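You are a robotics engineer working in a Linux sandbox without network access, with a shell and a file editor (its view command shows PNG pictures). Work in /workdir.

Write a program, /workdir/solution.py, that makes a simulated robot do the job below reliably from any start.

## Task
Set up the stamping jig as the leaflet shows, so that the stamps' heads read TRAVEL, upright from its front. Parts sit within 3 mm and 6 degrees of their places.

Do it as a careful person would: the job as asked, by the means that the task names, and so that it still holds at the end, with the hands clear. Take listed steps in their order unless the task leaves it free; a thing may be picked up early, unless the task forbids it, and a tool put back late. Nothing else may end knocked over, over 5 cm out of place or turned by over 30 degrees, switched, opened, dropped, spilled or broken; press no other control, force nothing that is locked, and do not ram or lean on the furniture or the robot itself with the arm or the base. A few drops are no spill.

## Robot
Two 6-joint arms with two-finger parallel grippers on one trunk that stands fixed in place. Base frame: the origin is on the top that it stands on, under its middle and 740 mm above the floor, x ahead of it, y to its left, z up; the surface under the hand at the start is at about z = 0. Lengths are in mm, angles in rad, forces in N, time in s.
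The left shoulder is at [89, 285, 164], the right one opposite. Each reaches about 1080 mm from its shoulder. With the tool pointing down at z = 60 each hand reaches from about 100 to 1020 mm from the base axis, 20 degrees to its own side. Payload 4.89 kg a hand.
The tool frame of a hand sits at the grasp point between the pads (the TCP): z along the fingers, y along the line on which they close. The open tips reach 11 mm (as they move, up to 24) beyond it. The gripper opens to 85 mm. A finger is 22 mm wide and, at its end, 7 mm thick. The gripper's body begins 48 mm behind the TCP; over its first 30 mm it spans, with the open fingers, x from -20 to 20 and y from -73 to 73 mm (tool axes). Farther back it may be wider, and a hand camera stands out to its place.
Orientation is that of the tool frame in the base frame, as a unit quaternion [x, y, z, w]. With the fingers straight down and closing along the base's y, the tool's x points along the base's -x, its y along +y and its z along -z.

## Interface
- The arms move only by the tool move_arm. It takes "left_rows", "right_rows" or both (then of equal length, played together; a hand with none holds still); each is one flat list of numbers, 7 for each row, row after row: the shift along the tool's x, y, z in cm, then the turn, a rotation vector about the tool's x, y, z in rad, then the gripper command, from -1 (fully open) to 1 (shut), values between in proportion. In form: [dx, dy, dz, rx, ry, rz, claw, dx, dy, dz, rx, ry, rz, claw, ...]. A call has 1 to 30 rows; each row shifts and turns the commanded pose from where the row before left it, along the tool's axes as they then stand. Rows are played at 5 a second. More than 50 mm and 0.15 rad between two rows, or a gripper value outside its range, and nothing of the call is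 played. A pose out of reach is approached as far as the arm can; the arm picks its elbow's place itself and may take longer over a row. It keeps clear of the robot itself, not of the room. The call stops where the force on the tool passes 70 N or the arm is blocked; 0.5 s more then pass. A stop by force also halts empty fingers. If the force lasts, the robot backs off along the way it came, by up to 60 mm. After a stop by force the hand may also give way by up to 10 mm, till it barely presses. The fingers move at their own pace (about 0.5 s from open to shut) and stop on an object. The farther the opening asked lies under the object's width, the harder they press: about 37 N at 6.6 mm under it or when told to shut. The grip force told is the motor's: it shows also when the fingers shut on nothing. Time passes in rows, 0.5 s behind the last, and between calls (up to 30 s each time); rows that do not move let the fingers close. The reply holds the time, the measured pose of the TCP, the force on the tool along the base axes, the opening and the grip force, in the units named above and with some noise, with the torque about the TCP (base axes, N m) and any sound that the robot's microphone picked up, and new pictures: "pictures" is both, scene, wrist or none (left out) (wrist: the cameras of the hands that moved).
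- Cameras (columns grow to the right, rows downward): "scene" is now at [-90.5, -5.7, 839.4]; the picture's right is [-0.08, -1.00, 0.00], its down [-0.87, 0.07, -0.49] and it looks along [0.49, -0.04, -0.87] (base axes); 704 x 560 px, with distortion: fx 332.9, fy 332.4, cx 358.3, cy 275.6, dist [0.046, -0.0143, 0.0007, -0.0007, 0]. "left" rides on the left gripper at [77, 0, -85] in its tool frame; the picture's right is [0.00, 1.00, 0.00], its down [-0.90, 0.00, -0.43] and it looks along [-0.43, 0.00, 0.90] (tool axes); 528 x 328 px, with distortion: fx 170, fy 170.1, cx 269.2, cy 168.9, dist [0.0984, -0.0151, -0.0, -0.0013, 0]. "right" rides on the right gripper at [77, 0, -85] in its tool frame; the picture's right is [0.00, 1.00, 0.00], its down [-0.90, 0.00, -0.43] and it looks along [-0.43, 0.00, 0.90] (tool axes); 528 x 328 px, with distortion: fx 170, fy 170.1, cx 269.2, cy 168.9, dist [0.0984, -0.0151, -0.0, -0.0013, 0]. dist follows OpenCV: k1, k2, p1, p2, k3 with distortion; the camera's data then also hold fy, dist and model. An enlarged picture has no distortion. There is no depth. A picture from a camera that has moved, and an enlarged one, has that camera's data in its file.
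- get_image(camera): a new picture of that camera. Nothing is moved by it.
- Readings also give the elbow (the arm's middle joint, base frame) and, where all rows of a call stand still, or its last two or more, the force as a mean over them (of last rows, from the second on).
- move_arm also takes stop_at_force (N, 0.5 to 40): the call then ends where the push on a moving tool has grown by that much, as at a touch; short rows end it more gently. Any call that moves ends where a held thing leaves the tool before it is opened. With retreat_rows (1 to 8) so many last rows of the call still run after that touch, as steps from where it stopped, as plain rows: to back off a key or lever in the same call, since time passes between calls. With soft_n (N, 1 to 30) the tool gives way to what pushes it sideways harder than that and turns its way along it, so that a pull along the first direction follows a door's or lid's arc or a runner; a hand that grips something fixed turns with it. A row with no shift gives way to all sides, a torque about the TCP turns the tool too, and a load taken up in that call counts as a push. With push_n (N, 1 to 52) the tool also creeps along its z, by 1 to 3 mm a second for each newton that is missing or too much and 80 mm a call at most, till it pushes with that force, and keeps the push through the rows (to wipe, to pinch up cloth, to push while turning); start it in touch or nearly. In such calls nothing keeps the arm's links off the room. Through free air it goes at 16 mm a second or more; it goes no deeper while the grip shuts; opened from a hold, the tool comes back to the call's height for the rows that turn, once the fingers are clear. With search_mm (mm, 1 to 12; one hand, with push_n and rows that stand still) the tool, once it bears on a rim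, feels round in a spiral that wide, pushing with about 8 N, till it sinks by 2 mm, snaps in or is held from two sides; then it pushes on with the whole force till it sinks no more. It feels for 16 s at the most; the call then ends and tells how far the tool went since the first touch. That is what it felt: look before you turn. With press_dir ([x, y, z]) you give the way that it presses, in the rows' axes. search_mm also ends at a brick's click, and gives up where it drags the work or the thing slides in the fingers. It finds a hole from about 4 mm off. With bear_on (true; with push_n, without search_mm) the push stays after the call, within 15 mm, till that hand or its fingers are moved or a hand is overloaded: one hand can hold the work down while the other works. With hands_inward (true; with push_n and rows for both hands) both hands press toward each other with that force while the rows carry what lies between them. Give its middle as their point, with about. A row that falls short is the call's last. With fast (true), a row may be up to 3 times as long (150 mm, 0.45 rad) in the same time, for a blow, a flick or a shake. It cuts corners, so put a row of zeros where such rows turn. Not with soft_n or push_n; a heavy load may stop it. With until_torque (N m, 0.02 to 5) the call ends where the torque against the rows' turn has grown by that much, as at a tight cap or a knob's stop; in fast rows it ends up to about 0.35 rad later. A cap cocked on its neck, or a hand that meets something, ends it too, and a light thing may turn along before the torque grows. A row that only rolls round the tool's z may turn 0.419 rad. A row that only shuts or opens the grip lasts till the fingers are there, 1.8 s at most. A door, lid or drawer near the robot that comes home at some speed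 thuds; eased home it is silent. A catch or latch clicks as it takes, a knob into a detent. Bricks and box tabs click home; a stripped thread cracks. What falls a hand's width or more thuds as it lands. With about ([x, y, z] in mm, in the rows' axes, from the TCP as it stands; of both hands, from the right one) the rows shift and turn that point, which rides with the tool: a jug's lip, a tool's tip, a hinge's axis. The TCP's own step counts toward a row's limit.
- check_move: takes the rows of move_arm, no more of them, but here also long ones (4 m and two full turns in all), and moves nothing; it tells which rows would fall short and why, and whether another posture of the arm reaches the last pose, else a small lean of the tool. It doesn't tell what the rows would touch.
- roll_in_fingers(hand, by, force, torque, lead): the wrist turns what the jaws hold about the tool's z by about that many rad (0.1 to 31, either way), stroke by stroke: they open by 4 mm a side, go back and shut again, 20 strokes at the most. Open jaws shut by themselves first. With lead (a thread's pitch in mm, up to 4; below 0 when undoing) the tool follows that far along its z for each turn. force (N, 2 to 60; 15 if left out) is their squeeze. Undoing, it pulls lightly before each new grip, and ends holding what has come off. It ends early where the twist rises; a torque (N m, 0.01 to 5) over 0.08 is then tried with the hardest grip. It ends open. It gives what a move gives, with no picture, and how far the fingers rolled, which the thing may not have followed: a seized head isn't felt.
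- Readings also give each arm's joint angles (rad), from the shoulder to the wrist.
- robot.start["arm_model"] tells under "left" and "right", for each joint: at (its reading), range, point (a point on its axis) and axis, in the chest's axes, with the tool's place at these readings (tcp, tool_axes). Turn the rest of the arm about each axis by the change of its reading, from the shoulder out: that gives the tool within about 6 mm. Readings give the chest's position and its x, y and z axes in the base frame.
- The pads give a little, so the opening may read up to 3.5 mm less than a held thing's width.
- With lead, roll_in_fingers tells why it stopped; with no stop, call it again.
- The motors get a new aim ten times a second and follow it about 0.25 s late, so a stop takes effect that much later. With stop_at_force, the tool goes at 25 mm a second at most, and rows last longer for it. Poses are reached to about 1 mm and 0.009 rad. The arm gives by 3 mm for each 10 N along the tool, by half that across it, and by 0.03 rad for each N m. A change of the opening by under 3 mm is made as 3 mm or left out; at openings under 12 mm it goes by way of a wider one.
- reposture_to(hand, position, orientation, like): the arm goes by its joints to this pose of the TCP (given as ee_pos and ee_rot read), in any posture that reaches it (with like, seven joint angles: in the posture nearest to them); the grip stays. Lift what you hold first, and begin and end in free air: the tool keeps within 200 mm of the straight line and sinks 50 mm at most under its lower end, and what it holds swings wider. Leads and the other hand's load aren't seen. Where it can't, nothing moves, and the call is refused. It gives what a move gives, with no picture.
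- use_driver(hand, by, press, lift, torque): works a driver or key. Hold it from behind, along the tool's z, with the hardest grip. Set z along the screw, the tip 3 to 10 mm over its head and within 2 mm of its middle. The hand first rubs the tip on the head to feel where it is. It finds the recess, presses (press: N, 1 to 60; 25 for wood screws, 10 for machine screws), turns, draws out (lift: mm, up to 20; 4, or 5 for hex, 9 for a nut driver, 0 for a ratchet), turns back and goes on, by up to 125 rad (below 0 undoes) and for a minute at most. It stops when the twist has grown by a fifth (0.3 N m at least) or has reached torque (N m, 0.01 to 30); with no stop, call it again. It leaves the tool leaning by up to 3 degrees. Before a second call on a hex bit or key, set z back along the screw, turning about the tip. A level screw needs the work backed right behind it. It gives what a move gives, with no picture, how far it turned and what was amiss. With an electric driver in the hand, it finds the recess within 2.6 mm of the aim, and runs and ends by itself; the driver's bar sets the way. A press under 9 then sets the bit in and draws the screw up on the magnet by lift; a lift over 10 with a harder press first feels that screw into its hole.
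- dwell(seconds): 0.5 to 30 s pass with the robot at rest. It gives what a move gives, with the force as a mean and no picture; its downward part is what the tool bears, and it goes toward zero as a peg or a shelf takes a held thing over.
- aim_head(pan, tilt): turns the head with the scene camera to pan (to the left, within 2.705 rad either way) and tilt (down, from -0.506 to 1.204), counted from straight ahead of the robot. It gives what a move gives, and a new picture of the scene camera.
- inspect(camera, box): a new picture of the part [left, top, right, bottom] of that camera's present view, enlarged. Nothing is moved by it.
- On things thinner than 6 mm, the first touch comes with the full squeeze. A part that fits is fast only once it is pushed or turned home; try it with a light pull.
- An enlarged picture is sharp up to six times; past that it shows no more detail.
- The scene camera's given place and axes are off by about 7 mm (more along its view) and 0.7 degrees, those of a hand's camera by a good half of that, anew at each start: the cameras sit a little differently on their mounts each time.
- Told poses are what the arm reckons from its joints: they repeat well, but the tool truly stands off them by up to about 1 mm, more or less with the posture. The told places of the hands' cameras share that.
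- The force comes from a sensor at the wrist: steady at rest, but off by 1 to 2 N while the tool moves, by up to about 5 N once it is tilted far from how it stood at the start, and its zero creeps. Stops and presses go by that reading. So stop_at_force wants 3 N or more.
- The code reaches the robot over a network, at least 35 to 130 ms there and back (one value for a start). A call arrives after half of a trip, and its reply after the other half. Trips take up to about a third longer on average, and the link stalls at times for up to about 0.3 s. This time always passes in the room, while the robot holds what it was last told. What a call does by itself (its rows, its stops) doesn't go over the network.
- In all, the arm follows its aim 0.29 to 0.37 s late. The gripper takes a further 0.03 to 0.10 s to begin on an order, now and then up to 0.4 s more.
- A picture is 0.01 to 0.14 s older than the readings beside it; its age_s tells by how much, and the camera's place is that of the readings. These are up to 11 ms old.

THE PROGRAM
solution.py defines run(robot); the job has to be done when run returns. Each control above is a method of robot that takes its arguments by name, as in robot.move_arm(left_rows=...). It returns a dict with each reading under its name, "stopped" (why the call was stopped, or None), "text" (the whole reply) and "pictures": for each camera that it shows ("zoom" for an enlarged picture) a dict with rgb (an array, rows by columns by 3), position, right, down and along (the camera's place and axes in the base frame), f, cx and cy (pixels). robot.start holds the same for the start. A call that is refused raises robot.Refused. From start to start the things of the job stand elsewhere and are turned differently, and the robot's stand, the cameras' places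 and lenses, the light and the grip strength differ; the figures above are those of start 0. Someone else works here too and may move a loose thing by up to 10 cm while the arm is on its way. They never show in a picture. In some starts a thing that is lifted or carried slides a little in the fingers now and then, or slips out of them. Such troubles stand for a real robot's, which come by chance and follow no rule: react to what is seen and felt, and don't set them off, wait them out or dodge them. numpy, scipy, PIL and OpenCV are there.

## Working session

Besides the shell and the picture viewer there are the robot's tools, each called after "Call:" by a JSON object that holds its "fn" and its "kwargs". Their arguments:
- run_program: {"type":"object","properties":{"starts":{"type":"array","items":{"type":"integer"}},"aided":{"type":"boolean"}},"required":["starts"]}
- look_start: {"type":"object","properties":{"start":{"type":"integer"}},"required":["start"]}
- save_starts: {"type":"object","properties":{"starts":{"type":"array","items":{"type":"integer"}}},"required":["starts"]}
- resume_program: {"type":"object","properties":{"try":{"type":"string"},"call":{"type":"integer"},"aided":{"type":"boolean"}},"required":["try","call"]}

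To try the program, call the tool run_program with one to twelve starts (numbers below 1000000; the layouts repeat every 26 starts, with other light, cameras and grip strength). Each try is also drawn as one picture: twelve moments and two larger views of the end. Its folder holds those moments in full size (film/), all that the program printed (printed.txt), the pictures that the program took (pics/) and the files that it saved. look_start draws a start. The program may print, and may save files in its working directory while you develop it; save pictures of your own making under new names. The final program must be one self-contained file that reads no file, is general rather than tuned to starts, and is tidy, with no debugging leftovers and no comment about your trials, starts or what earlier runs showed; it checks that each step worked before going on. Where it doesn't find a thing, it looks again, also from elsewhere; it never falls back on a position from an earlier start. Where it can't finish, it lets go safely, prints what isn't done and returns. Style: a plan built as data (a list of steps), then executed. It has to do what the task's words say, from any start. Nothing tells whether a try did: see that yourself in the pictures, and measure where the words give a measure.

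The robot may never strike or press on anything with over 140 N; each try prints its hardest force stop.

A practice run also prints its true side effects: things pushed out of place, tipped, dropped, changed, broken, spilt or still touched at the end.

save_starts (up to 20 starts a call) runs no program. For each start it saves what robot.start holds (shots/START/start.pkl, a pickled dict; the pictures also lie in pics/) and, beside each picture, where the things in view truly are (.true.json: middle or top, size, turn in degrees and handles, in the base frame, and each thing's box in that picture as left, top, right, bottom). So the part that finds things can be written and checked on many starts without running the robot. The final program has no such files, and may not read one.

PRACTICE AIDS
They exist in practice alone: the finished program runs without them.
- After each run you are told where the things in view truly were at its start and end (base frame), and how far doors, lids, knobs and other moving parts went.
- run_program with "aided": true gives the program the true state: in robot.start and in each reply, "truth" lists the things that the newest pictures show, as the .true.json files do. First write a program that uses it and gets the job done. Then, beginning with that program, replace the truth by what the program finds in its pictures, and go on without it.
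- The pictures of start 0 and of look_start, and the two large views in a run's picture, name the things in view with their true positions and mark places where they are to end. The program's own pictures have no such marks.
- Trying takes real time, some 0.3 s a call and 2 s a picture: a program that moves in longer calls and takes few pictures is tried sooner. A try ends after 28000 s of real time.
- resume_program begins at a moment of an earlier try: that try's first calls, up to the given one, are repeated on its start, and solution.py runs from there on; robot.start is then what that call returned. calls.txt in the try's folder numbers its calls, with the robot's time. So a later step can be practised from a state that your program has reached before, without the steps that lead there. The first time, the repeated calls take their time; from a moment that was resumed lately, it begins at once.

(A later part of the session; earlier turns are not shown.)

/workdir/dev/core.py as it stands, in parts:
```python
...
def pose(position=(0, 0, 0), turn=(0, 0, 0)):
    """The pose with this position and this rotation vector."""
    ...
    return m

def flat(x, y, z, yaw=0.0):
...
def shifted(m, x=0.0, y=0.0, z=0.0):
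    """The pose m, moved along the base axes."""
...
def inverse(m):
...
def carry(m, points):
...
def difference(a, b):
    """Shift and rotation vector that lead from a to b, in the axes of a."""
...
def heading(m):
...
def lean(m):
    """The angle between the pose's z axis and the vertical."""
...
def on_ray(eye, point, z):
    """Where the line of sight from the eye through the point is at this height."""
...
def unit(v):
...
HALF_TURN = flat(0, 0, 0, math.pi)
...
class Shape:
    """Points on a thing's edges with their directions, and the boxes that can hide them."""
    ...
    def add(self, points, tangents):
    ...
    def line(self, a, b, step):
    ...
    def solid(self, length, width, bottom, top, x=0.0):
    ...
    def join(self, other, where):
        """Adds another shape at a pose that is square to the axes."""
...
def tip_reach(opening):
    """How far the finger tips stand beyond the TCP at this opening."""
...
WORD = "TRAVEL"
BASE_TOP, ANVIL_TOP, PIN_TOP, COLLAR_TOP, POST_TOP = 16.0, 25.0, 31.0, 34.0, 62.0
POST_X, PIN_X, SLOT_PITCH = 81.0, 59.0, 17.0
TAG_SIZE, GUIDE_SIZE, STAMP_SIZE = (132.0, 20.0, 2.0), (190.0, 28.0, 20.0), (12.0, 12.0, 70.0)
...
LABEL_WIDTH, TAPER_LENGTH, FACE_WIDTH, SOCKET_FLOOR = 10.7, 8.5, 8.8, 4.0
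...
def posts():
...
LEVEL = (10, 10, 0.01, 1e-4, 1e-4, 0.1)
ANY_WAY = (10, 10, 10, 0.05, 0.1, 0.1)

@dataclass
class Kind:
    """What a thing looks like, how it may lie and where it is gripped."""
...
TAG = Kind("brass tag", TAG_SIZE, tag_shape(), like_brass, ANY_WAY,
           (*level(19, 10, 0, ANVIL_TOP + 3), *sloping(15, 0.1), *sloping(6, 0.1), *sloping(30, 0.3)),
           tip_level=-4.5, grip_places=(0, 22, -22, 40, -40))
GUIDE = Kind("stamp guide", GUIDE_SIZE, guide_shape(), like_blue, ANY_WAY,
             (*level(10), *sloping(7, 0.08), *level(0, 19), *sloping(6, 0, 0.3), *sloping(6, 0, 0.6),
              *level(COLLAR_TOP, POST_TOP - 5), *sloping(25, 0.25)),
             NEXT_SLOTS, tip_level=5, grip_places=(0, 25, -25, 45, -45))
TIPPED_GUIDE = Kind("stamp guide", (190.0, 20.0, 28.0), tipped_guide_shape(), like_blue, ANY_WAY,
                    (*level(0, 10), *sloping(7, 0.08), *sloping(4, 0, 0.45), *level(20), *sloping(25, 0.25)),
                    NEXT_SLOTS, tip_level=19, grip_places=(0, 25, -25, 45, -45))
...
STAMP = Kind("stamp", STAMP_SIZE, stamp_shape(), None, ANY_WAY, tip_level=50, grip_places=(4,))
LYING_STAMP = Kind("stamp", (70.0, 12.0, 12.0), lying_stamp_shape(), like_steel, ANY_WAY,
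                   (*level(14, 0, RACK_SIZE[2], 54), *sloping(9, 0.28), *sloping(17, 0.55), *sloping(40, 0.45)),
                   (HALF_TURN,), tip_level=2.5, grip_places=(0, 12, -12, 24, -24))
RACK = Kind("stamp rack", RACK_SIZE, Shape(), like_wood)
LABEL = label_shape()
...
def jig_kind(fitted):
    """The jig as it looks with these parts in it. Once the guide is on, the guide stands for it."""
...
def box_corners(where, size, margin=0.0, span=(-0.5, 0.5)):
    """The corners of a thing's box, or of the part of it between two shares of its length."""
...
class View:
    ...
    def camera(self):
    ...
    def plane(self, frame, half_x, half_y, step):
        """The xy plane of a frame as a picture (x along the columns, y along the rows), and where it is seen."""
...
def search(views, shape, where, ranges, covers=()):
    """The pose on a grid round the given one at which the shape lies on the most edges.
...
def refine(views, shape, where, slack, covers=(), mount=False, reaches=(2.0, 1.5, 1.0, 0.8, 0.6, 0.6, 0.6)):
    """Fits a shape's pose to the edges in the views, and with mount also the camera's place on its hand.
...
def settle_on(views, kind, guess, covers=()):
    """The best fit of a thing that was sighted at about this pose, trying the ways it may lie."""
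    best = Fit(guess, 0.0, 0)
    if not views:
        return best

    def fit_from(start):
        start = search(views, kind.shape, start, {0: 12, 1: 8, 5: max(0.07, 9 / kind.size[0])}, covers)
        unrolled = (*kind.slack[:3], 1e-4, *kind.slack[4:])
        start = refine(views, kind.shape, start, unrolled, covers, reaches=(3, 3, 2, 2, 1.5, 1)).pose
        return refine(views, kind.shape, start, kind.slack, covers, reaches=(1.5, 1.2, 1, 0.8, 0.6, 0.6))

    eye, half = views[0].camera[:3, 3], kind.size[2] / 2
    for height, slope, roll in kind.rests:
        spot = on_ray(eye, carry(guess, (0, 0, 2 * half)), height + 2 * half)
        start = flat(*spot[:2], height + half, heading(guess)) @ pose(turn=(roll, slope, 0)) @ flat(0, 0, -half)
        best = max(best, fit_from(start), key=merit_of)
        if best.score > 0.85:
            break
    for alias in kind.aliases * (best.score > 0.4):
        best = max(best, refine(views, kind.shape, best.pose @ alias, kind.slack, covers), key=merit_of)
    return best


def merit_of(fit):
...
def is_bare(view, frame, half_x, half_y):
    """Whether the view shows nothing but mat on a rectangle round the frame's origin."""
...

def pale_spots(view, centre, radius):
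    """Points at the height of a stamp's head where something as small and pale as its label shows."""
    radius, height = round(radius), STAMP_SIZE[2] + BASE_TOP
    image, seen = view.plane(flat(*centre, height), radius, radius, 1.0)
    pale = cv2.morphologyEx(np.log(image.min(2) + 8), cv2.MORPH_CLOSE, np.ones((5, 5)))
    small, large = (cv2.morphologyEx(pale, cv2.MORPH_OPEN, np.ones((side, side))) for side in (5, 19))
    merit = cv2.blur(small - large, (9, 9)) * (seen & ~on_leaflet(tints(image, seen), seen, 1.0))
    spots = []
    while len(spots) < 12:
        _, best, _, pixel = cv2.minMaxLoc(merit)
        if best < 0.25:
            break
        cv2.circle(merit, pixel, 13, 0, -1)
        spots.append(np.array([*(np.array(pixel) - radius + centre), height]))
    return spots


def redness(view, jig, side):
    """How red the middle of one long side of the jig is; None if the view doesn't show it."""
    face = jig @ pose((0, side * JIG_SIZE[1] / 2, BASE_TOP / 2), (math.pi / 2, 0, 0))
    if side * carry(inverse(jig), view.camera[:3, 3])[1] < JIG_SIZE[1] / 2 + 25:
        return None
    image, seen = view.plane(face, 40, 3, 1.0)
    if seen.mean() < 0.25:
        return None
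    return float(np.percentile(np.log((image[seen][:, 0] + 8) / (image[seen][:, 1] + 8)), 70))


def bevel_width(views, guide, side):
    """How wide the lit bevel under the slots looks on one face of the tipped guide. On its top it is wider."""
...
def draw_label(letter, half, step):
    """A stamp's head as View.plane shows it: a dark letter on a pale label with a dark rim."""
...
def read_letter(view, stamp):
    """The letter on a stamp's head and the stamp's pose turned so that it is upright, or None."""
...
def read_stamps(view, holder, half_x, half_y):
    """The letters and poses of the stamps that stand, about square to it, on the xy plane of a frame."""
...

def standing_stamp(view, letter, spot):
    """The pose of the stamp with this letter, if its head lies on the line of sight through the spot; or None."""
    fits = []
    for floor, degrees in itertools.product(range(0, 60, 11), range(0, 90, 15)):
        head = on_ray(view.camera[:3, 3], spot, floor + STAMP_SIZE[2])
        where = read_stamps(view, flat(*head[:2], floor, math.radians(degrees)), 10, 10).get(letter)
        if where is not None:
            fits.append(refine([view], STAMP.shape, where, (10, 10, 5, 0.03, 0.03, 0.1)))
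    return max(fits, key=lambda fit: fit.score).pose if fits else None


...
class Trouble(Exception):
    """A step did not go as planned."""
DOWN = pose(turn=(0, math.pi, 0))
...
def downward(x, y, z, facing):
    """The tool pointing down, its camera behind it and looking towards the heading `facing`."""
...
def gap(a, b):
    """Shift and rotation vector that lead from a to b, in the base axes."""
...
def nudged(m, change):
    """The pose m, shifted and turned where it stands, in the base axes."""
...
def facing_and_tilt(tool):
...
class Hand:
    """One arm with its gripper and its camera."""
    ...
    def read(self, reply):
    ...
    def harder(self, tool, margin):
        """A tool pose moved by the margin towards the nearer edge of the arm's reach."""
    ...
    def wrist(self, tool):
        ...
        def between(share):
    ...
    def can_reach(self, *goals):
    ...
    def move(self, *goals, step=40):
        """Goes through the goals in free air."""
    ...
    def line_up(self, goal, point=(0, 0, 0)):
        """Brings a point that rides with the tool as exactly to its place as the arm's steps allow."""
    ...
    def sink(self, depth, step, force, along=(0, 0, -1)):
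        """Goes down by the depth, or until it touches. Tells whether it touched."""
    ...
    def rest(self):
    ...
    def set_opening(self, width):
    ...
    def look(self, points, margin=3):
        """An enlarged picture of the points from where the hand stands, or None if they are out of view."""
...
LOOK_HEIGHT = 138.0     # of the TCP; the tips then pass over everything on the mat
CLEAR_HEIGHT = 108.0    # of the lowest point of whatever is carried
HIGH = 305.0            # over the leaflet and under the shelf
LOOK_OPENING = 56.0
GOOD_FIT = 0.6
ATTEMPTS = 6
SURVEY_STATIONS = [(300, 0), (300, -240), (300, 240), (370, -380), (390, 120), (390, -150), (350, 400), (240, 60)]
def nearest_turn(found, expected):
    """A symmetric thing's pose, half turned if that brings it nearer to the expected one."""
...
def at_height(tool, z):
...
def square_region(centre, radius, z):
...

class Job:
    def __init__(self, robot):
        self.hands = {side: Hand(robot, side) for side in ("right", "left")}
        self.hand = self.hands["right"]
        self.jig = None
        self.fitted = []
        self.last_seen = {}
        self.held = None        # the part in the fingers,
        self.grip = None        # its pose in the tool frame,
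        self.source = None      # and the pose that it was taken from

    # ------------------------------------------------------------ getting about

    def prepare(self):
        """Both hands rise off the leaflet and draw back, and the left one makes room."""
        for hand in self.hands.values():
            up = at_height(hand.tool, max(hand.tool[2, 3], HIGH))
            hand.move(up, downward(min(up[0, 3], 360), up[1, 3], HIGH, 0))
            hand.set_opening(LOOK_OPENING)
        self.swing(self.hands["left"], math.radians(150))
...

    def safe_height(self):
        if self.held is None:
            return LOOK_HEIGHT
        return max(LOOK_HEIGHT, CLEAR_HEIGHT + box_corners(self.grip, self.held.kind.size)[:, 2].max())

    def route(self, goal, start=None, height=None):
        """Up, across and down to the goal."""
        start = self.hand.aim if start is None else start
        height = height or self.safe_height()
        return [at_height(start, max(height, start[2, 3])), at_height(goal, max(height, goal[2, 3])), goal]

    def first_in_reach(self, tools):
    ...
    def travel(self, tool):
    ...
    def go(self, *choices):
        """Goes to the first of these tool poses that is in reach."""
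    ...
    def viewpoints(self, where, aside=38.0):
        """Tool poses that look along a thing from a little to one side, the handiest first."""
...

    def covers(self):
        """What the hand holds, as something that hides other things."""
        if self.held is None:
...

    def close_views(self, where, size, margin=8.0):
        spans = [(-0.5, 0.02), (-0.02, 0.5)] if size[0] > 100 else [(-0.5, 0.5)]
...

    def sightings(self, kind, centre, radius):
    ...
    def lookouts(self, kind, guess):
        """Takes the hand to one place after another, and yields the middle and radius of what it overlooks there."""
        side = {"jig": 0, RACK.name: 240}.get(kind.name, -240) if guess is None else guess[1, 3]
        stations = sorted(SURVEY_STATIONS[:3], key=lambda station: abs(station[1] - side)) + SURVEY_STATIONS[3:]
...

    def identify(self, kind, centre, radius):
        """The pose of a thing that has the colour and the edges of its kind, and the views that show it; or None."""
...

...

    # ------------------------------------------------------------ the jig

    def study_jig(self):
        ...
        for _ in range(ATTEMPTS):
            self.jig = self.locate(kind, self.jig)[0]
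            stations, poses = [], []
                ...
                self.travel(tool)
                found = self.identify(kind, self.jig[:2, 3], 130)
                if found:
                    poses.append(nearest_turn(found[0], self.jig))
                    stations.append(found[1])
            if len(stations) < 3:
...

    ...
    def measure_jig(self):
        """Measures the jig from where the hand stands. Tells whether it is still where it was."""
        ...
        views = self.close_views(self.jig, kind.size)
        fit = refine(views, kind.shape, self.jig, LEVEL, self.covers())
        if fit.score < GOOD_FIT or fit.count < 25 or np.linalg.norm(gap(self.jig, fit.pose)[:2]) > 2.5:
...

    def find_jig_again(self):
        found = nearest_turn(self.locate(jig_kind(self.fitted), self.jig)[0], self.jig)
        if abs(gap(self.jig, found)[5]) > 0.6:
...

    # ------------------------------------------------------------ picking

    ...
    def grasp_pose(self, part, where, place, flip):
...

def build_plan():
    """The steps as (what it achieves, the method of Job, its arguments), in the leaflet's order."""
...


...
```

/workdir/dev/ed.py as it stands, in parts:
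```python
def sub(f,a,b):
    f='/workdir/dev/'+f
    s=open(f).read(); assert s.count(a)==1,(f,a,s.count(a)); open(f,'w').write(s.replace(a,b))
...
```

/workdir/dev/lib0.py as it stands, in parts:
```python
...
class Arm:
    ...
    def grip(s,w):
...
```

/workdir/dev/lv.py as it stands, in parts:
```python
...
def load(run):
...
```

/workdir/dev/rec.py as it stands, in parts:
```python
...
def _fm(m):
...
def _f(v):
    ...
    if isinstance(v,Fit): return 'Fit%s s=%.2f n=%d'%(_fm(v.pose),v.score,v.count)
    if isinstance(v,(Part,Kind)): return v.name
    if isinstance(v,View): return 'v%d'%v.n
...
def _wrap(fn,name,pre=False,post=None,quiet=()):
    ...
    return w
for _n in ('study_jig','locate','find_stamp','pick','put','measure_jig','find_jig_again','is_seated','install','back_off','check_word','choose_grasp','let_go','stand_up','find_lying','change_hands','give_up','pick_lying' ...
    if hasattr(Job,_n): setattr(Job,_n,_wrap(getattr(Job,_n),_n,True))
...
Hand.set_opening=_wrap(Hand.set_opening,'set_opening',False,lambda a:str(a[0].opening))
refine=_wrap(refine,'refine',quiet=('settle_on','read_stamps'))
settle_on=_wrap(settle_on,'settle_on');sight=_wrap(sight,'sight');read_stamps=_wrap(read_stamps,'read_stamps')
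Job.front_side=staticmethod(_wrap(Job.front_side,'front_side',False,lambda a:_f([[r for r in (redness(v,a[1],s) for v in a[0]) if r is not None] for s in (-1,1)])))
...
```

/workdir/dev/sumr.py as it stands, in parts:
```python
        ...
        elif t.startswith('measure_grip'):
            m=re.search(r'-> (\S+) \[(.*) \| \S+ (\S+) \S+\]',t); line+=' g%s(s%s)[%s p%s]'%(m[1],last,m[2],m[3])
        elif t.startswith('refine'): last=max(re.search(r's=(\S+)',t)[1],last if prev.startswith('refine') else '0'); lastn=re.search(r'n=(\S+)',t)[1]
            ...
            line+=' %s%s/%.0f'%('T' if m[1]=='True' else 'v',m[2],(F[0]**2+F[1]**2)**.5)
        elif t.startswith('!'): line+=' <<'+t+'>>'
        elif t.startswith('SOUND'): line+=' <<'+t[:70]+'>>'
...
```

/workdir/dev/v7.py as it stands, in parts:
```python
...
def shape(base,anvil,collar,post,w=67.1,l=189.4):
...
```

View /tmp/a.png

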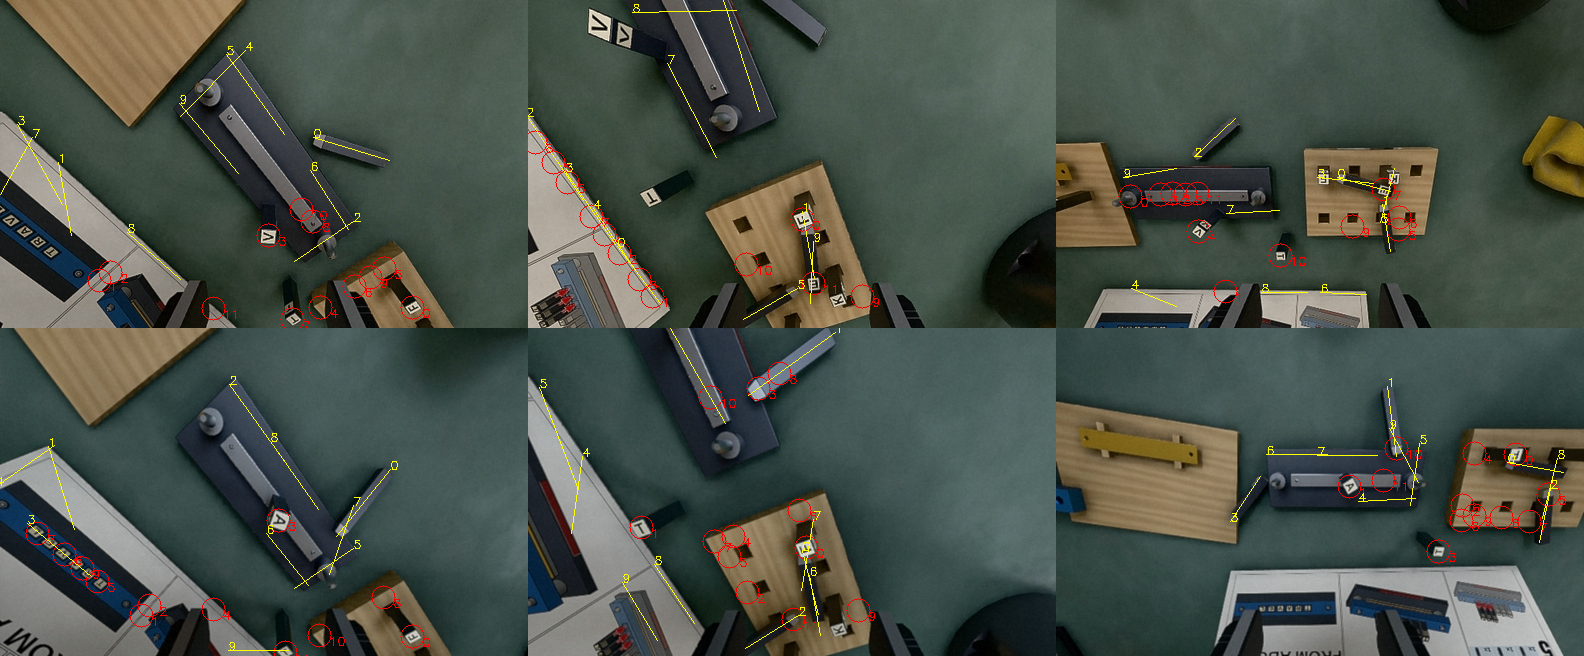

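```bash
cd /workdir/dev && python3 - <<'E'
from ed import *
f='p4_find.py'
between(f,'def pale_spots','def redness','')
s=open('/workdir/dev/'+f).read(); s=s[:s.index('def standing_stamp')]
s+='''def standing_stamp(view, letter, middle, radius):
    """The pose of the stamp with this letter, if it stands, at any height and turn, near the sight of a point."""
    step, label, best, start = 0.5, draw_label(letter, 9, 0.5), 0.6, None
    for floor in range(0, 60, 11):
        frame = flat(*on_ray(view.camera[:3, 3], middle, floor + STAMP_SIZE[2]))
        image = view.plane(frame, radius, radius, step)[0].min(2)
        for degrees in range(0, 360, 8):
            pattern = cv2.warpAffine(label, cv2.getRotationMatrix2D((18, 18), -degrees, 1), label.shape)[7:-7, 7:-7]
            _, match, _, pixel = cv2.minMaxLoc(cv2.matchTemplate(image, pattern, cv2.TM_CCOEFF_NORMED))
            if match > best:
                spot = (np.array(pixel) + 11) * step - radius
                best, start = match, frame @ flat(*spot, -STAMP_SIZE[2], math.radians(degrees))
    if start is None:
        return None
    fit = refine([view], LABEL, start, (5, 5, 5, 1e-4, 1e-4, 0.2), reaches=(1.2, 1, 0.8, 0.6, 0.6))
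    reading = read_letter(view, fit.pose)
    return reading[1] if reading and reading[0] == letter else None
'''
open('/workdir/dev/'+f,'w').write(s)

f='p6_job.py'
between(f,'class Job:','    # ------------------------------------------------------------ getting about','''def grasp_pose(kind, where, place, flip, tilt):
    """The tool pose that grips a thing at a place along it, leaning with it by up to the tilt."""
    pivot = (kind.tip_level + kind.size[2]) / 2
    swing = unit(np.cross((0, 0, 1), where[:3, 2]))
    excess = max(lean(where) - tilt, 0) if lean(where) > 0.06 else lean(where)
    frame = nudged(where @ flat(place, 0, pivot), np.r_[0, 0, 0, -excess * swing])
    return frame @ flat(0, 0, kind.tip_level - pivot + tip_reach(kind.size[1]), flip) @ DOWN


def slanted_grasp(where):
    """The tool pose that grips a lying stamp from 45 degrees over its head, the camera on the upper side."""
    return where @ pose((12, 0, 9.2), (0, math.pi / 4, 0)) @ flat(0, 0, tip_reach(STAMP_SIZE[0])) @ DOWN


def centred(grip):
    """A thing's pose in the tool frame once the pads have squared it up between them."""
    across = np.sign(grip[1, 1]) * np.array([0.0, 1.0, 0.0])
    along = unit(grip[:3, 0] * (1, 0, 1))
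    result = pose(grip[:3, 3] * (1, 0, 1))
    result[:3, :3] = np.column_stack([along, across, np.cross(along, across)])
    return result


@dataclass
class Sighting:
    """A thing that has been measured, and the views that showed it."""
    kind: Kind
    pose: np.ndarray
    views: list


class Job:
    def __init__(self, robot):
        self.hands = {side: Hand(robot, side) for side in ("right", "left")}
        self.hand = self.hands["right"]
        self.jig = None
        self.fitted = []
        self.last_seen = {}
        self.astray = None      # about where the present stamp is, once it is out of both the rack and the hand
        self.held = None        # the kind of thing in the fingers
        self.grip = None        # and its pose in the tool frame

''')
between(f,'    def safe_height','    def route','''    def safe_height(self):
        if self.held is not None:
            return max(LOOK_HEIGHT, CLEAR_HEIGHT + box_corners(self.grip, self.held.size)[:, 2].max())
        return LOOK_HEIGHT if self.astray is None else LOOK_HEIGHT + 30

''')
between(f,'    def covers','    def close_views','''    def covers(self, kind):
        """What may hide a thing of this kind: the jig, or, for the jig, what the hand holds."""
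        if kind.name != "jig":
            return [(self.jig, jig_kind(self.fitted).shape.solids)]
        if self.held is None:
            return []
        length, width, height = self.held.size
        return [(self.hand.tool @ self.grip, Shape().solid(length + 3, width + 3, -1, height + 1).solids)]

''')
sub(f,'''        side = {"jig": 0, RACK.name: 240}''','''        side = {"jig": 0, RACK.name: 240}''')
between(f,'    def identify','    # ------------------------------------------------------------ the jig','''    def identify(self, kinds, centre, radius):
        """The sighting of a thing that has the colour and the edges of one of these kinds, or None."""
        best, found = GOOD_FIT, None
        for rough in self.sightings(kinds[0], centre, radius):
            views = self.close_views(rough, kinds[0].size, 14)
            for kind in kinds:
                loose = kind if self.hand.calibrated else replace(kind, slack=ANY_WAY)
                fit = settle_on(views, loose, rough, self.covers(kind))
                if merit_of(fit) > best and (kind.slack is ANY_WAY or lean(fit.pose) < 0.3):
                    best, found = fit.score, Sighting(kind, fit.pose, views)
                if best > SURE_FIT:
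                    return found
        return found

    def locate(self, kinds, guess=None):
        """Finds a thing and measures it from close above. The hand goes low only over what has been identified."""
        for centre, radius in self.lookouts(kinds[0], guess):
            aimed_at = guess if radius < 200 else None
            for _ in range(4):
                found = self.identify(kinds, centre, radius)
                if found is None:
                    break
                if aimed_at is not None:
                    change = gap(aimed_at, nearest_turn(found.pose, aimed_at))
                    if np.linalg.norm(change[:2]) < 25 and abs(change[5]) < 0.3:
                        return found
                aimed_at, centre, radius = found.pose, found.pose[:2, 3], 130
                self.go(*self.viewpoints(aimed_at))
        raise Trouble(f"the {kinds[0].name} was not found")

    def look_again(self, found):
        """The sighting, improved by a look from where the hand stands now; None if that look doesn't bear it out."""
        kind, covers = found.kind, self.covers(found.kind)
        views = self.close_views(found.pose, kind.size)
        fit = refine(found.views + views, kind.shape, found.pose, kind.slack, covers, reaches=(3, 2, 1.5, 1, 0.8, 0.6, 0.6))
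        check = refine(views, kind.shape, fit.pose, LEVEL, covers, reaches=(0.6,))
        return Sighting(kind, fit.pose, found.views + views) if check.score > GOOD_FIT else None

''')
sub(f,"self.jig = self.locate(kind, self.jig)[0]","self.jig = self.locate([kind], self.jig).pose")
sub(f,'''                found = self.identify(kind, self.jig[:2, 3], 130)
                if found:
                    poses.append(nearest_turn(found[0], self.jig))
                    stations.append(found[1])''','''                found = self.identify([kind], self.jig[:2, 3], 130)
                if found:
                    poses.append(nearest_turn(found.pose, self.jig))
                    stations.append(found.views)''')
sub(f,"fit = refine(views, kind.shape, self.jig, LEVEL, self.covers())","fit = refine(views, kind.shape, self.jig, LEVEL, self.covers(kind))")
sub(f,"self.locate(jig_kind(self.fitted), self.jig)[0]","self.locate([jig_kind(self.fitted)], self.jig).pose")
sub(f,"GOOD_FIT = 0.6\n","GOOD_FIT = 0.6\n")
sub('p3_fit.py','''@dataclass
class Fit:''','''GOOD_FIT, SURE_FIT = 0.6, 0.85


@dataclass
class Fit:''')
sub(f,"GOOD_FIT = 0.6\n","")
sub('p4_find.py',"if best.score > 0.85:","if best.score > SURE_FIT:")
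between(f,'    # ------------------------------------------------------------ picking','def build_plan','''    # ------------------------------------------------------------ finding the parts

    def read_rack(self, centre, radius):
        """Notes the stamps that stand in the rack, if it is in view, and returns them by letter."""
        for rack in self.sightings(RACK, centre, radius)[:2]:
            floor = shifted(rack, z=SOCKET_FLOOR)
            view = self.hand.look(box_corners(shifted(floor, z=STAMP_SIZE[2]), (150, 100, 0)))
            stamps = read_stamps(view, floor, 90, 70) if view else {}
            if stamps:
                self.last_seen[RACK.name] = rack
                self.last_seen.update({f"stamp {letter}": where for letter, where in stamps.items()})
                return stamps
        return {}

    def standing_stray(self, part, centre, radius):
        """The sighting of a stamp that stands anywhere in this region, or None."""
        ticks = np.linspace(-radius, radius, 2 * math.ceil(radius / 100) + 1)[1::2]
        for dx, dy in itertools.product(ticks, repeat=2):
            middle = np.array([centre[0] + dx, centre[1] + dy, STAMP_SIZE[2] + BASE_TOP])
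            view = self.hand.look(square_region(middle, 65, middle[2]))
            where = standing_stamp(view, part.letter, middle, 80) if view else None
            if where is not None:
                views = self.close_views(where, STAMP_SIZE, 12)
                fit = refine(views, STAMP.shape, where, (10, 10, 5, 0.03, 0.03, 0.1), self.covers(STAMP))
                if fit.score > GOOD_FIT:
                    return Sighting(STAMP, fit.pose, views)
        return None

    def find_stray(self, part):
        """A stamp that stands or lies anywhere. A second look from aside tells it from a drawing."""
        for centre, radius in self.lookouts(LYING_STAMP, self.astray):
            found = self.standing_stray(part, centre, radius) or self.identify([LYING_STAMP], centre, radius)
            if found:
                self.go(*(shifted(self.hand.aim, *step) for step in ((-30, 40), (-30, -40), (0, 50))))
                found = self.look_again(found)
            if found:
                self.astray = found.pose
                return found
            if part.letter in self.read_rack(centre, radius):
                return Sighting(STAMP, self.last_seen[part.name], [])
        raise Trouble(f"{part.name} was not found")

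    def find(self, part):
        if not part.letter:
            found = self.locate([kind for kind in (part.kind, part.fallen) if kind], self.last_seen.get(part.name))
            self.last_seen[part.name] = found.pose
            return found
        if self.astray is None and part.name not in self.last_seen:
            for centre, radius in self.lookouts(RACK, self.last_seen.get(RACK.name)):
                if part.letter in self.read_rack(centre, radius):
                    break
        if part.name in self.last_seen:
            return Sighting(STAMP, self.last_seen.pop(part.name), [])
        return self.find_stray(part)

    def read_again(self, part, where):
        """The sighting of a stamp in the rack from close above, or None if it isn't there any more."""
        view = self.hand.look(box_corners(shifted(where, z=40), (12, 12, 30), 8))
        start = search([view], LABEL, where, {0: 4, 1: 4})
        fit = refine([view], LABEL, start, (3, 3, 0.3, 0.005, 0.005, 0.1), reaches=(1.2, 1, 0.8, 0.6, 0.6))
        reading = read_letter(view, fit.pose) if fit.score > GOOD_FIT else None
        if reading and reading[0] == part.letter and abs(gap(where, reading[1])[5]) < 0.3:
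            return Sighting(STAMP, reading[1], [])
        return None

    # ------------------------------------------------------------ picking

    def seats(self, part):
        seat = self.jig @ part.seat
        return [seat] if part.letter else [seat, seat @ HALF_TURN]

    def crowding(self, tool):
        """How far the stamps in the rack and the jig's posts and stamps reach into the way of the fingers."""
        tops = [carry(where, (0, 0, STAMP_SIZE[2])) for name, where in self.last_seen.items() if name[:-1] == "stamp "]
        tops += [carry(self.jig, (x, 0, POST_TOP)) for x in (-POST_X, POST_X)]
        x, y, z = carry(inverse(tool), tops).T
        half_span = np.interp(z, [-30, -15, 5, 24], [75, 60, 32, 26])
        return float(np.sum((z < 24) * np.minimum(24 - np.abs(x), half_span - np.abs(y)).clip(0)))

    def choose_grasp(self, part, found, attempt):
        """Where along a part, which way round and how tilted to grip it, so that the jig is in reach with it."""
        hand, kind = self.hand, found.kind
        height = max(CLEAR_HEIGHT + kind.tip_level + tip_reach(0), LOOK_HEIGHT)
        places = np.roll(kind.grip_places, -(attempt // 2))
        if kind is LYING_STAMP:
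            places = sorted(places, key=lambda place: self.crowding(grasp_pose(kind, found.pose, place, 0, 0.4)))
        for tilt, margin, place in itertools.product((0.36, 0.18, 0), (10, 0), places):
            options = []
            for flip, seat in itertools.product((0, math.pi), self.seats(part) if kind is part.kind else [found.pose]):
                grasp, goal = (grasp_pose(kind, where, place, flip, tilt) for where in (found.pose, seat))
                cost = abs(hand.wrist(grasp) - hand.wrist(goal)) + 0.3 * abs(hand.wrist(grasp) - hand.wrist(hand.aim))
                cost += 0.5 * (grasp[0, 0] + goal[0, 0]) + 3 * (max(abs(hand.wrist(grasp)), abs(hand.wrist(goal))) > 2.7)
                options.append((cost, flip, hand.harder(grasp, margin), hand.harder(goal, margin)))
            for _, flip, grasp, goal in sorted(options, key=lambda option: option[0]):
                if hand.can_reach(*self.route(grasp), *self.route(goal, grasp, height)):
                    return lambda where: grasp_pose(kind, where, place, flip, tilt)
        raise Trouble(f"the {part.name} is out of reach")

    def pick(self, part, found, grasp_of):
        """Takes a last look at the part from just over it, grips it and lifts it free."""
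        hand, kind = self.hand, found.kind
        corners = carry(inverse(grasp_of(found.pose)), box_corners(found.pose, kind.size))
        depth = kind.size[2] - kind.tip_level
        approach = max(depth, min(tip_reach(0) - corners[:, 2].min(), depth + 12)) + 10
        self.go(grasp_of(found.pose) @ flat(0, 0, -approach))
        found = self.look_again(found) if found.views else self.read_again(part, found.pose)
        if found is None:
            raise Trouble(f"the {part.name} is no longer where it was seen")

        grasp = grasp_of(found.pose)
        hand.set_opening(np.ptp(corners[:, 1]) + 11)
        hand.line_up(grasp @ flat(0, 0, -approach))
        hand.sink(approach, 4.0 if depth > 10 else 2.0, 6, along=grasp[:3, 2])
        if -difference(grasp, hand.tool)[2] > min(depth - 0.5, 8):
            raise Trouble(f"the fingers did not get down round the {part.name}")
        hand.set_opening(0)
        if abs(hand.opening - kind.size[1] + 1) > 3:
            raise Trouble(f"the {part.name} is not between the fingers")
        self.held, self.grip = kind, centred(inverse(hand.tool) @ found.pose)
        self.astray = None
        hand.move(shifted(hand.aim, z=30 if part.letter else 12), step=8)
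        self.check_hold()

    def has_slipped(self):
        return self.held is not None and self.hand.opening < self.held.size[1] - 5

    def check_hold(self):
        if self.has_slipped():
            raise Trouble(f"the {self.held.name} slipped out of the fingers")

    def measure_grip(self):
        """Sees how the part sits in the fingers."""
        self.check_hold()
        kind = self.held
        views = self.close_views(self.hand.tool @ self.grip, kind.size, 10)
        tool, loose = self.hand.tool, (3, 0.7, 3, 0.01, 0.05, 0.01)
        expected = tool @ self.grip
        # One view tells little about how far down a stamp hangs, so that is kept unless the stamp has moved.
        best = refine(views, kind.shape, expected, (3, 0.7, 0.3, 0.01, 0.05, 0.01) if kind is STAMP else loose)
        slide = np.linalg.norm(box_corners(best.pose, kind.size) - box_corners(expected, kind.size), axis=1).max()
        if best.score < 0.8 or slide > 2.5:
            for pitch in (0, 0.1, -0.1, 0.22, -0.22):
                start = search(views, kind.shape, tool @ pose(turn=(0, pitch, 0)) @ self.grip, {0: 12, 2: 12, 4: 0.07})
                best = max(best, refine(views, kind.shape, start, loose), key=lambda fit: fit.score)
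        if best.score < 0.5:
            raise Trouble(f"the {kind.name} could not be made out in the fingers")
        self.grip = inverse(tool) @ best.pose

    def let_go(self, part, widen=10):
        """Opens the fingers, draws them out along their length and rises. Notes where the part was left."""
        hand = self.hand
        where = hand.tool @ self.grip
        hand.set_opening(hand.opening + widen)
        self.held = None
        self.note_loose(part, where)
        hand.move(hand.aim @ flat(0, 0, -30), step=10)
        hand.move(at_height(hand.aim, max(hand.aim[2, 3], LOOK_HEIGHT)))
        hand.set_opening(LOOK_OPENING)

    def note_loose(self, part, where):
        if part.letter:
            self.astray = flat(*where[:2, 3], 0, heading(where))
        else:
            self.last_seen[part.name] = flat(*where[:2, 3], 0, heading(where))

    # ------------------------------------------------------------ righting what has fallen over

    def clear_places(self, half_length):
        """Frames on bare mat, with room along their +x for the tool to lean, and so much either way along their y."""
        self.go(*(downward(200, 0, 280, facing) for facing in (0, 0.6, -0.6)))
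        view = self.hand.look(square_region((130, 30), 300, 0))
        spots = itertools.product((130, 160, 100, 190, 70), (160, 220, 100, -140, -200, 280, 40, -80, -20))
        for (x, y), degrees in itertools.product(spots, (90, 270, 135, 225, 180)):
            frame = flat(x, y, 0, math.radians(degrees))
            if is_bare(view, frame @ flat(35, 0, 0), 85, half_length):
                yield frame

    def holding(self, where):
        """The tool pose that holds the part at this pose, shifted so that it just stands on the mat."""
        return shifted(where, z=-box_corners(where, self.held.size)[:, 2].min()) @ inverse(self.grip)

    def set_down(self, part, choices, widen=10):
        """Sets the held part on the mat, by feel, in the first of these poses that is in reach."""
        hand = self.hand
        where = next((where for where in choices if hand.can_reach(*self.route(hand.harder(self.holding(where), 10)))), None)
        if where is None:
            raise Trouble(f"there is no clear place in reach for the {part.name}")
        self.travel(shifted(self.holding(where), z=30))
        self.measure_grip()
        hand.line_up(shifted(self.holding(where), z=10))
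        if not hand.sink(18, 1.5, 4):
            raise Trouble(f"the {part.name} did not touch the mat")
        self.check_hold()
        self.let_go(part, widen)

    def top_side(self, guide):
        """The tipped guide's pose, turned so that its +y face is the one that belongs on top."""
        widths = []
        for side in (1, -1):
            frames = [guide @ flat(along, side * 15, 0, -side * math.pi / 2) for along in (0, 30, -30)]
            tool = self.first_in_reach(downward(*frame[:2, 3], LOOK_HEIGHT, heading(frame)) for frame in frames)
            if tool is None:
                return guide
            self.travel(tool)
            widths.append(bevel_width(self.close_views(guide, TIPPED_GUIDE.size), guide, side))
        return guide if widths[0] >= widths[1] else guide @ HALF_TURN

    def tip_upright(self, part):
        """Sets the guide down leaning past its balance, so that it settles on its underside."""
        leaning = flat(0, 0, 0, math.pi / 2) @ pose(turn=(0.82, 0, 0))
        self.set_down(part, (frame @ leaning for frame in self.clear_places(105)), widen=6)

    def lay_out(self, part):
        """Lays a stamp where a slanted grip can reach it."""
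        def in_reach(frame):
            return self.hand.can_reach(*self.route(self.hand.harder(slanted_grasp(frame), 10)))

        self.set_down(part, filter(in_reach, self.clear_places(45)))

    def stand_up(self, part):
        """Turns a stamp in the slanted grip by a quarter and stands it on the mat."""
        upright = flat(0, 0, 0, math.pi) @ pose(turn=(0, -math.pi / 2, 0))
        self.set_down(part, (frame @ upright for frame in self.clear_places(45)))

    def take_upright(self, part, attempt):
        """Picks the part up, first setting it on its feet if it has fallen over."""
        for _ in range(3):
            found = self.find(part)
            if found.kind is TIPPED_GUIDE:
                found.pose = self.top_side(found.pose)
            self.pick(part, found, self.choose_grasp(part, found, attempt))
            if found.kind is part.kind:
                return
            if found.kind is TIPPED_GUIDE:
                self.tip_upright(part)
            else:
                self.lay_out(part)
                self.pick(part, self.locate([LYING_STAMP], self.astray), slanted_grasp)
                self.stand_up(part)
        raise Trouble(f"the {part.name} does not stay upright")

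    # ------------------------------------------------------------ placing

    def tool_over(self, part, rise):
        """The tool poses that hold the part this far over its seat, the one that turns the wrist least first."""
        tools = [shifted(seat, z=rise) @ inverse(self.grip) for seat in self.seats(part)]
        return sorted(tools, key=lambda tool: abs(self.hand.wrist(tool) - self.hand.wrist(self.hand.aim)))

    def bring_over_seat(self, part):
        """Carries the part to just over its seat, and lines it up by looks at the jig and at the grip."""
        hand, hover = self.hand, part.entry + 4
        # Beside the jig, the part hides little of it and is itself seen against the bare mat.
        beside, rise = (50, CLEAR_HEIGHT - part.seat[2, 3]) if part.letter else (36, POST_TOP + 15 - part.seat[2, 3])
        for _ in range(3):
            tool = self.first_in_reach(self.tool_over(part, 0))
            spots = [] if tool is None else [shifted(tool, z=rise) @ flat(0, side * beside, 0) for side in (1, -1)]
            self.go(*sorted(spots, key=lambda spot: spot[0, 3]))
            self.measure_grip()
            if self.measure_jig():
                break
            self.find_jig_again()
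        else:
            raise Trouble("the jig does not stay in place")
        hand.move(self.tool_over(part, rise)[0], step=15)
        hand.line_up(self.tool_over(part, hover)[0], self.grip[:3, 3])

    def height_over_seat(self, part):
        return (self.hand.tool @ self.grip)[2, 3] - part.seat[2, 3]

    def put(self, part):
        """Lowers the part onto its seat by feel, and lets go only once the seat bears it."""
        hand = self.hand
        self.bring_over_seat(part)
        self.check_hold()
        touched = hand.sink(self.height_over_seat(part) - part.entry + 4, 1.0, 11 if part.kind is GUIDE else 7)
        if not touched:
            hand.sink(self.height_over_seat(part) - 3, 2.0, 9)
        if self.height_over_seat(part) < part.entry - 2.5:
            touched = hand.sink(self.height_over_seat(part) + 6, 1.0, 6)
        self.check_hold()
        if not touched or abs(self.height_over_seat(part)) > min(part.entry / 2.4, 5):
            raise Trouble(f"the {part.name} came to {self.height_over_seat(part):.0f} mm over its seat")
        self.let_go(part)

    def is_seated(self, part):
        """Looks, from over the jig, whether the part sits in its place."""
        seat = self.jig @ part.seat
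        if part.letter:
            view = self.hand.look(box_corners(shifted(seat, z=STAMP_SIZE[2]), (12, 12, 0), 10))
            where = read_stamps(view, seat, 12, 12).get(part.letter) if view else None
            return where is not None and np.abs(gap(seat, where)[:2]).max() < 2.5 and abs(gap(seat, where)[5]) < 0.09
        views, covers = self.close_views(seat, part.kind.size), [(self.jig, posts().solids)]
        fit = refine(views, part.kind.shape, seat, (10, 10, 0.5, 1e-4, 0.005, 0.1), covers)
        error = np.abs(difference(seat, fit.pose))
        return fit.score > 0.75 and error[:2].max() < 1.8 and error[2] < 3 and error[4:].max() < 0.02

    def install(self, part):
        problem = None
        for attempt in range(ATTEMPTS):
            try:
                if self.held not in (None, part.kind):
                    self.lay_aside(part)
                if self.held is None:
                    self.take_upright(part, attempt)
                self.put(part)
                if not self.is_seated(part):
                    raise Trouble(f"the {part.name} does not sit in its place")
                self.last_seen[part.name], self.astray = self.jig @ part.seat, None
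                self.fitted.append(part)
                return
            except Trouble as trouble:
                problem = trouble
                print(f"Trying again: {trouble}.")
                self.back_off(part)
        if self.held is not None:
            self.lay_aside(part)
        raise problem

    def back_off(self, part):
        """Rises clear after a mishap, and notes where the part fell if it did."""
        hand = self.hand
        hand.rest()
        if self.has_slipped():
            self.note_loose(part, hand.tool @ self.grip)
            self.held = None
        if self.held is None:
            hand.set_opening(min(hand.opening + 6, LOOK_OPENING))
        hand.move(at_height(hand.aim, max(hand.aim[2, 3], self.safe_height())), step=12)
        if self.held is None:
            hand.set_opening(LOOK_OPENING)

    def lay_aside(self, part):
        across = flat(0, 0, 0, math.pi / 2)
        self.set_down(part, (frame @ across for frame in self.clear_places(max(self.held.size[0] / 2 + 10, 45))))

    def check_word(self):
        """Reads the heads from above, from the jig's front."""
        self.find_jig_again()
        self.go(*(flat(*self.jig[:2, 3], 190, facing) @ flat(60, 0, 0) @ DOWN for facing in (0, 0.8, -0.8)))
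        wrong = [part.name for part in self.fitted if part.letter and not self.is_seated(part)]
        if wrong:
            raise Trouble(f"not in place: {', '.join(wrong)}")

    def withdraw(self):
        self.go(downward(330, -300, HIGH, 0))


''')
sub('p2_things.py','@dataclass\nclass Kind','@dataclass(eq=False)\nclass Kind')
sub('p2_things.py','@dataclass\nclass Part','@dataclass(eq=False)\nclass Part')
f='rec.py'
sub(f,"    if isinstance(v,(Part,Kind))","    if isinstance(v,Sighting): return v.kind.name+str(v.kind.size[1])+_fm(v.pose)+_f(v.views)\n    if callable(v): return ''\n    if isinstance(v,(Part,Kind))")
sub(f,"'stand_up','find_lying','change_hands','give_up','pick_lying'","'stand_up','find_stray','find','look_again','set_down','top_side','tip_upright','lay_out','lay_aside','standing_stray'")
sub(f,"settle_on=_wrap(settle_on,'settle_on');","settle_on=_wrap(settle_on,'settle_on');bevel_width=_wrap(bevel_width,'bevel_width');standing_stamp=_wrap(standing_stamp,'standing_stamp');")
sub(f,"quiet=('settle_on','read_stamps')","quiet=('settle_on','read_stamps','standing_stamp')")
sub('sumr.py',"line+=' g%s(s%s)[%s p%s]'%(m[1],last,m[2],m[3])","line+=' g(%s)[%s p%s]'%(last,m[2],m[3])")
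sub('sumr.py',"line+=' <<'+t+'>>'","line+='' if t.split(None,2)[2][:30] in line[-200:] else ' <<'+t[:90]+'>>'")
E
cd /workdir && cat > dev/exp3.py <<'E'

_pick=Job.pick; _dropped=set()
def _pick2(job,part,found,g):
    _pick(job,part,found,g)
    if part.name in _dropped: return
    _dropped.add(part.name); h=job.hand; J=job.jig[:2,3]
    if part.kind is TAG:
        job.go(*[downward(*(h.tool[:2,3]+(45,10)),LOOK_HEIGHT,facing_and_tilt(h.tool)[0])])
    elif part.kind is GUIDE:
        t=downward(340,-430,150,math.pi/2); job.go(t)
        t2=t@pose(turn=(-1.2,0,0)); h.move(t2); h.move(at_height(t2,60))
        h.set_opening(60); w=h.tool@job.grip; job.held=None; job.note_loose(part,w)
        h.move(h.aim@flat(0,0,-60),at_height(h.aim@flat(0,0,-60),200)); raise Trouble('EXP drop')
    else:
        k=WORD.index(part.letter); R=job.last_seen[RACK.name][:2,3]
        spot=[(J+R)/2+(40,0),J+(-12,20),J+(0,60),R+(0,15),R+(-30,-50),R+(10,-10)][k]
        job.go(*[downward(*spot,job.safe_height(),f) for f in (0.3*k,0,1,-1)])
    h.set_opening(LOOK_OPENING); job.held=None; job.note_loose(part,h.tool); h.rest(); raise Trouble('EXP drop')
Job.pick=_pick2
E
./build.sh dev && cat dev/exp3.py >> solution.py && python3 -c "import solution" && python3 -m pyflakes dev/core.py; echo ok
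```

```text
ok
python3.13: No module named pyflakes
```

Call:
{"fn": "run_program", "kwargs": {"starts": [2,6]}}

```text
start 2: the program ran to its end; ended at 201 s after 219 calls; force stops 0; side effects: none; picture: runs/018_start2/film.png
truly, at the start (base frame, mm): stamping jig middle [260.0, 30.0, 31.0], turned -90.0 degrees; long brass tag middle [223.0, -211.0, 20.0], turned -98.0 degrees; stamp guide middle [297.0, -222.0, 20.0], turned -98.0 degrees; letter e stamp middle [230.0, 307.0, 39.0], turned -90.0 degrees; letter a stamp middle [230.0, 231.0, 39.0], turned 0.0 degrees; letter l stamp middle [290.0, 307.0, 39.0], turned -90.0 degrees; letter r stamp middle [290.0, 269.0, 39.0], turned -180.0 degrees; letter v stamp middle [290.0, 231.0, 39.0], turned -90.0 degrees; letter t stamp middle [290.0, 193.0, 39.0], turned -90.0 degrees; stamping jig leaflet middle [481.0, 80.0, 133.0], turned -89.0 degrees; copper wire spool middle [575.0, 625.0, 24.0], turned 90.0 degrees; brass wire spool middle [560.0, 710.0, 24.0], turned 90.0 degrees; jig parts board middle [261.0, -217.0, 10.0], turned -98.0 degrees; letter f stamp middle [230.0, 193.0, 39.0], turned -90.0 degrees; stamp rack middle [260.0, 250.0, 14.0], turned -90.0 degrees; letter k stamp middle [230.0, 269.0, 39.0], turned -90.0 degrees
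truly, at the end (base frame, mm): stamping jig middle [260.0, 30.0, 31.0], turned -90.0 degrees; long brass tag middle [215.0, -196.0, 11.0], turned -97.0 degrees; stamp guide middle [237.0, -214.0, 20.0], turned -97.0 degrees; letter e stamp middle [230.0, 307.0, 39.0], turned -90.0 degrees; letter a stamp middle [230.0, 231.0, 39.0], turned 0.0 degrees; letter l stamp middle [290.0, 307.0, 39.0], turned -90.0 degrees; letter r stamp middle [290.0, 269.0, 39.0], turned -180.0 degrees; letter v stamp middle [290.0, 231.0, 39.0], turned -90.0 degrees; letter t stamp middle [290.0, 193.0, 39.0], turned -90.0 degrees; jig parts board middle [223.0, -213.0, 10.0], turned -97.0 degrees; stamping jig leaflet middle [481.0, 80.0, 133.0], turned -89.0 degrees; letter f stamp middle [230.0, 193.0, 39.0], turned -90.0 degrees; stamp rack middle [260.0, 250.0, 14.0], turned -90.0 degrees; letter k stamp middle [230.0, 269.0, 39.0], turned -90.0 degrees
Trying again: EXP drop.
Trying again: the fingers did not get down round the brass tag.
Trying again: the fingers did not get down round the brass tag.
Trying again: the fingers did not get down round the brass tag.
Trying again: the fingers did not get down round the brass tag.
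Trying again: the fingers did not get down round the brass tag.
Stopped: the fingers did not get down round the brass tag.
Not done: put the brass tag in place; put the stamp guide in place; put the stamp T in place; put the stamp R in place; put the stamp A in place; put the stamp V in place; put the stamp E in place; put the stamp L in place; check that the heads read TRAVEL; take the hands clear.

start 6: the program ran to its end; ended at 195 s after 187 calls; force stops 0; side effects: none; picture: runs/018_start6/film.png
truly, at the start (base frame, mm): stamping jig middle [310.0, 80.0, 31.0], turned -90.0 degrees; long brass tag middle [280.0, -142.0, 20.0], turned -89.0 degrees; stamp guide middle [343.0, -225.0, 20.0], turned 75.0 degrees; letter e stamp middle [280.0, 357.0, 39.0], turned -90.0 degrees; letter a stamp middle [280.0, 281.0, 39.0], turned 0.0 degrees; letter l stamp middle [340.0, 357.0, 39.0], turned -90.0 degrees; letter r stamp middle [340.0, 319.0, 39.0], turned -180.0 degrees; letter v stamp middle [340.0, 281.0, 39.0], turned -90.0 degrees; letter t stamp middle [340.0, 243.0, 39.0], turned -90.0 degrees; stamping jig leaflet middle [565.0, 99.0, 133.0], turned -91.0 degrees; jig parts board middle [318.0, -142.0, 10.0], turned -89.0 degrees; copper wire spool middle [625.0, 675.0, 24.0], turned 90.0 degrees; letter f stamp middle [280.0, 243.0, 39.0], turned -90.0 degrees; letter k stamp middle [280.0, 319.0, 39.0], turned -90.0 degrees; stamp rack middle [310.0, 300.0, 14.0], turned -90.0 degrees; duster middle [268.0, 599.0, 23.0], its own corners [[304.0, 623.0, 1.0], [247.0, 682.0, 1.0], [290.0, 688.0, 28.0], [219.0, 519.0, 1.0]], 18% lying open
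truly, at the end (base frame, mm): stamping jig middle [310.0, 80.0, 31.0], turned -90.0 degrees; long brass tag middle [284.0, -130.0, 11.0], turned -96.0 degrees; stamp guide middle [299.0, -221.0, 20.0], turned 83.0 degrees; letter e stamp middle [280.0, 357.0, 39.0], turned -90.0 degrees; letter a stamp middle [280.0, 281.0, 39.0], turned 0.0 degrees; letter l stamp middle [340.0, 357.0, 39.0], turned -90.0 degrees; letter r stamp middle [340.0, 319.0, 39.0], turned -180.0 degrees; letter v stamp middle [340.0, 281.0, 39.0], turned -90.0 degrees; letter t stamp middle [340.0, 243.0, 39.0], turned -90.0 degrees; jig parts board middle [286.0, -141.0, 10.0], turned -88.0 degrees; stamping jig leaflet middle [565.0, 99.0, 133.0], turned -91.0 degrees; letter f stamp middle [280.0, 243.0, 39.0], turned -90.0 degrees; stamping block middle [600.0, -420.0, 15.0], turned -82.0 degrees
Trying again: EXP drop.
Trying again: the fingers did not get down round the brass tag.
Trying again: the fingers did not get down round the brass tag.
Trying again: the fingers did not get down round the brass tag.
Trying again: the fingers did not get down round the brass tag.
Trying again: the fingers did not get down round the brass tag.
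Stopped: the fingers did not get down round the brass tag.
Not done: put the brass tag in place; put the stamp guide in place; put the stamp T in place; put the stamp R in place; put the stamp A in place; put the stamp V in place; put the stamp E in place; put the stamp L in place; check that the heads read TRAVEL; take the hands clear.
```

```bash
cd /workdir && grep -n "EXP drop" -A200 runs/018_start2/trace.txt | grep -E "locate|look_again  |sink|STOPPED|set_open|line_up" | grep -v "> " | cut -d- -f2- | tr -s ' ' | cut -c1-170 | head -24; python3 - <<'E'
import sys; sys.path.insert(0,'/workdir/dev')
from lv import *
L=load('018_start2'); print([(i,d['label'].split('/')[-1]) for i,d in enumerate(L)][20:45])
E
ls runs/018_start2/film
```

```text
[(20, 'study_jig'), (21, 'study_jig'), (22, 'study_jig'), (23, 'study_jig'), (24, 'locate'), (25, 'locate'), (26, 'locate'), (27, 'locate'), (28, 'locate'), (29, 'locate'), (30, 'look_again'), (31, 'look_again'), (32, 'locate'), (33, 'locate'), (34, 'locate'), (35, 'look_again'), (36, 'look_again'), (37, 'locate'), (38, 'locate'), (39, 'locate'), (40, 'look_again'), (41, 'look_again'), (42, 'locate'), (43, 'locate'), (44, 'locate')]
00_0s.png
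01_18s.png
02_34s.png
03_45s.png
04_62s.png
05_78s.png
06_95s.png
07_115s.png
08_137s.png
09_153s.png
10_181s.png
11_201s.png
```

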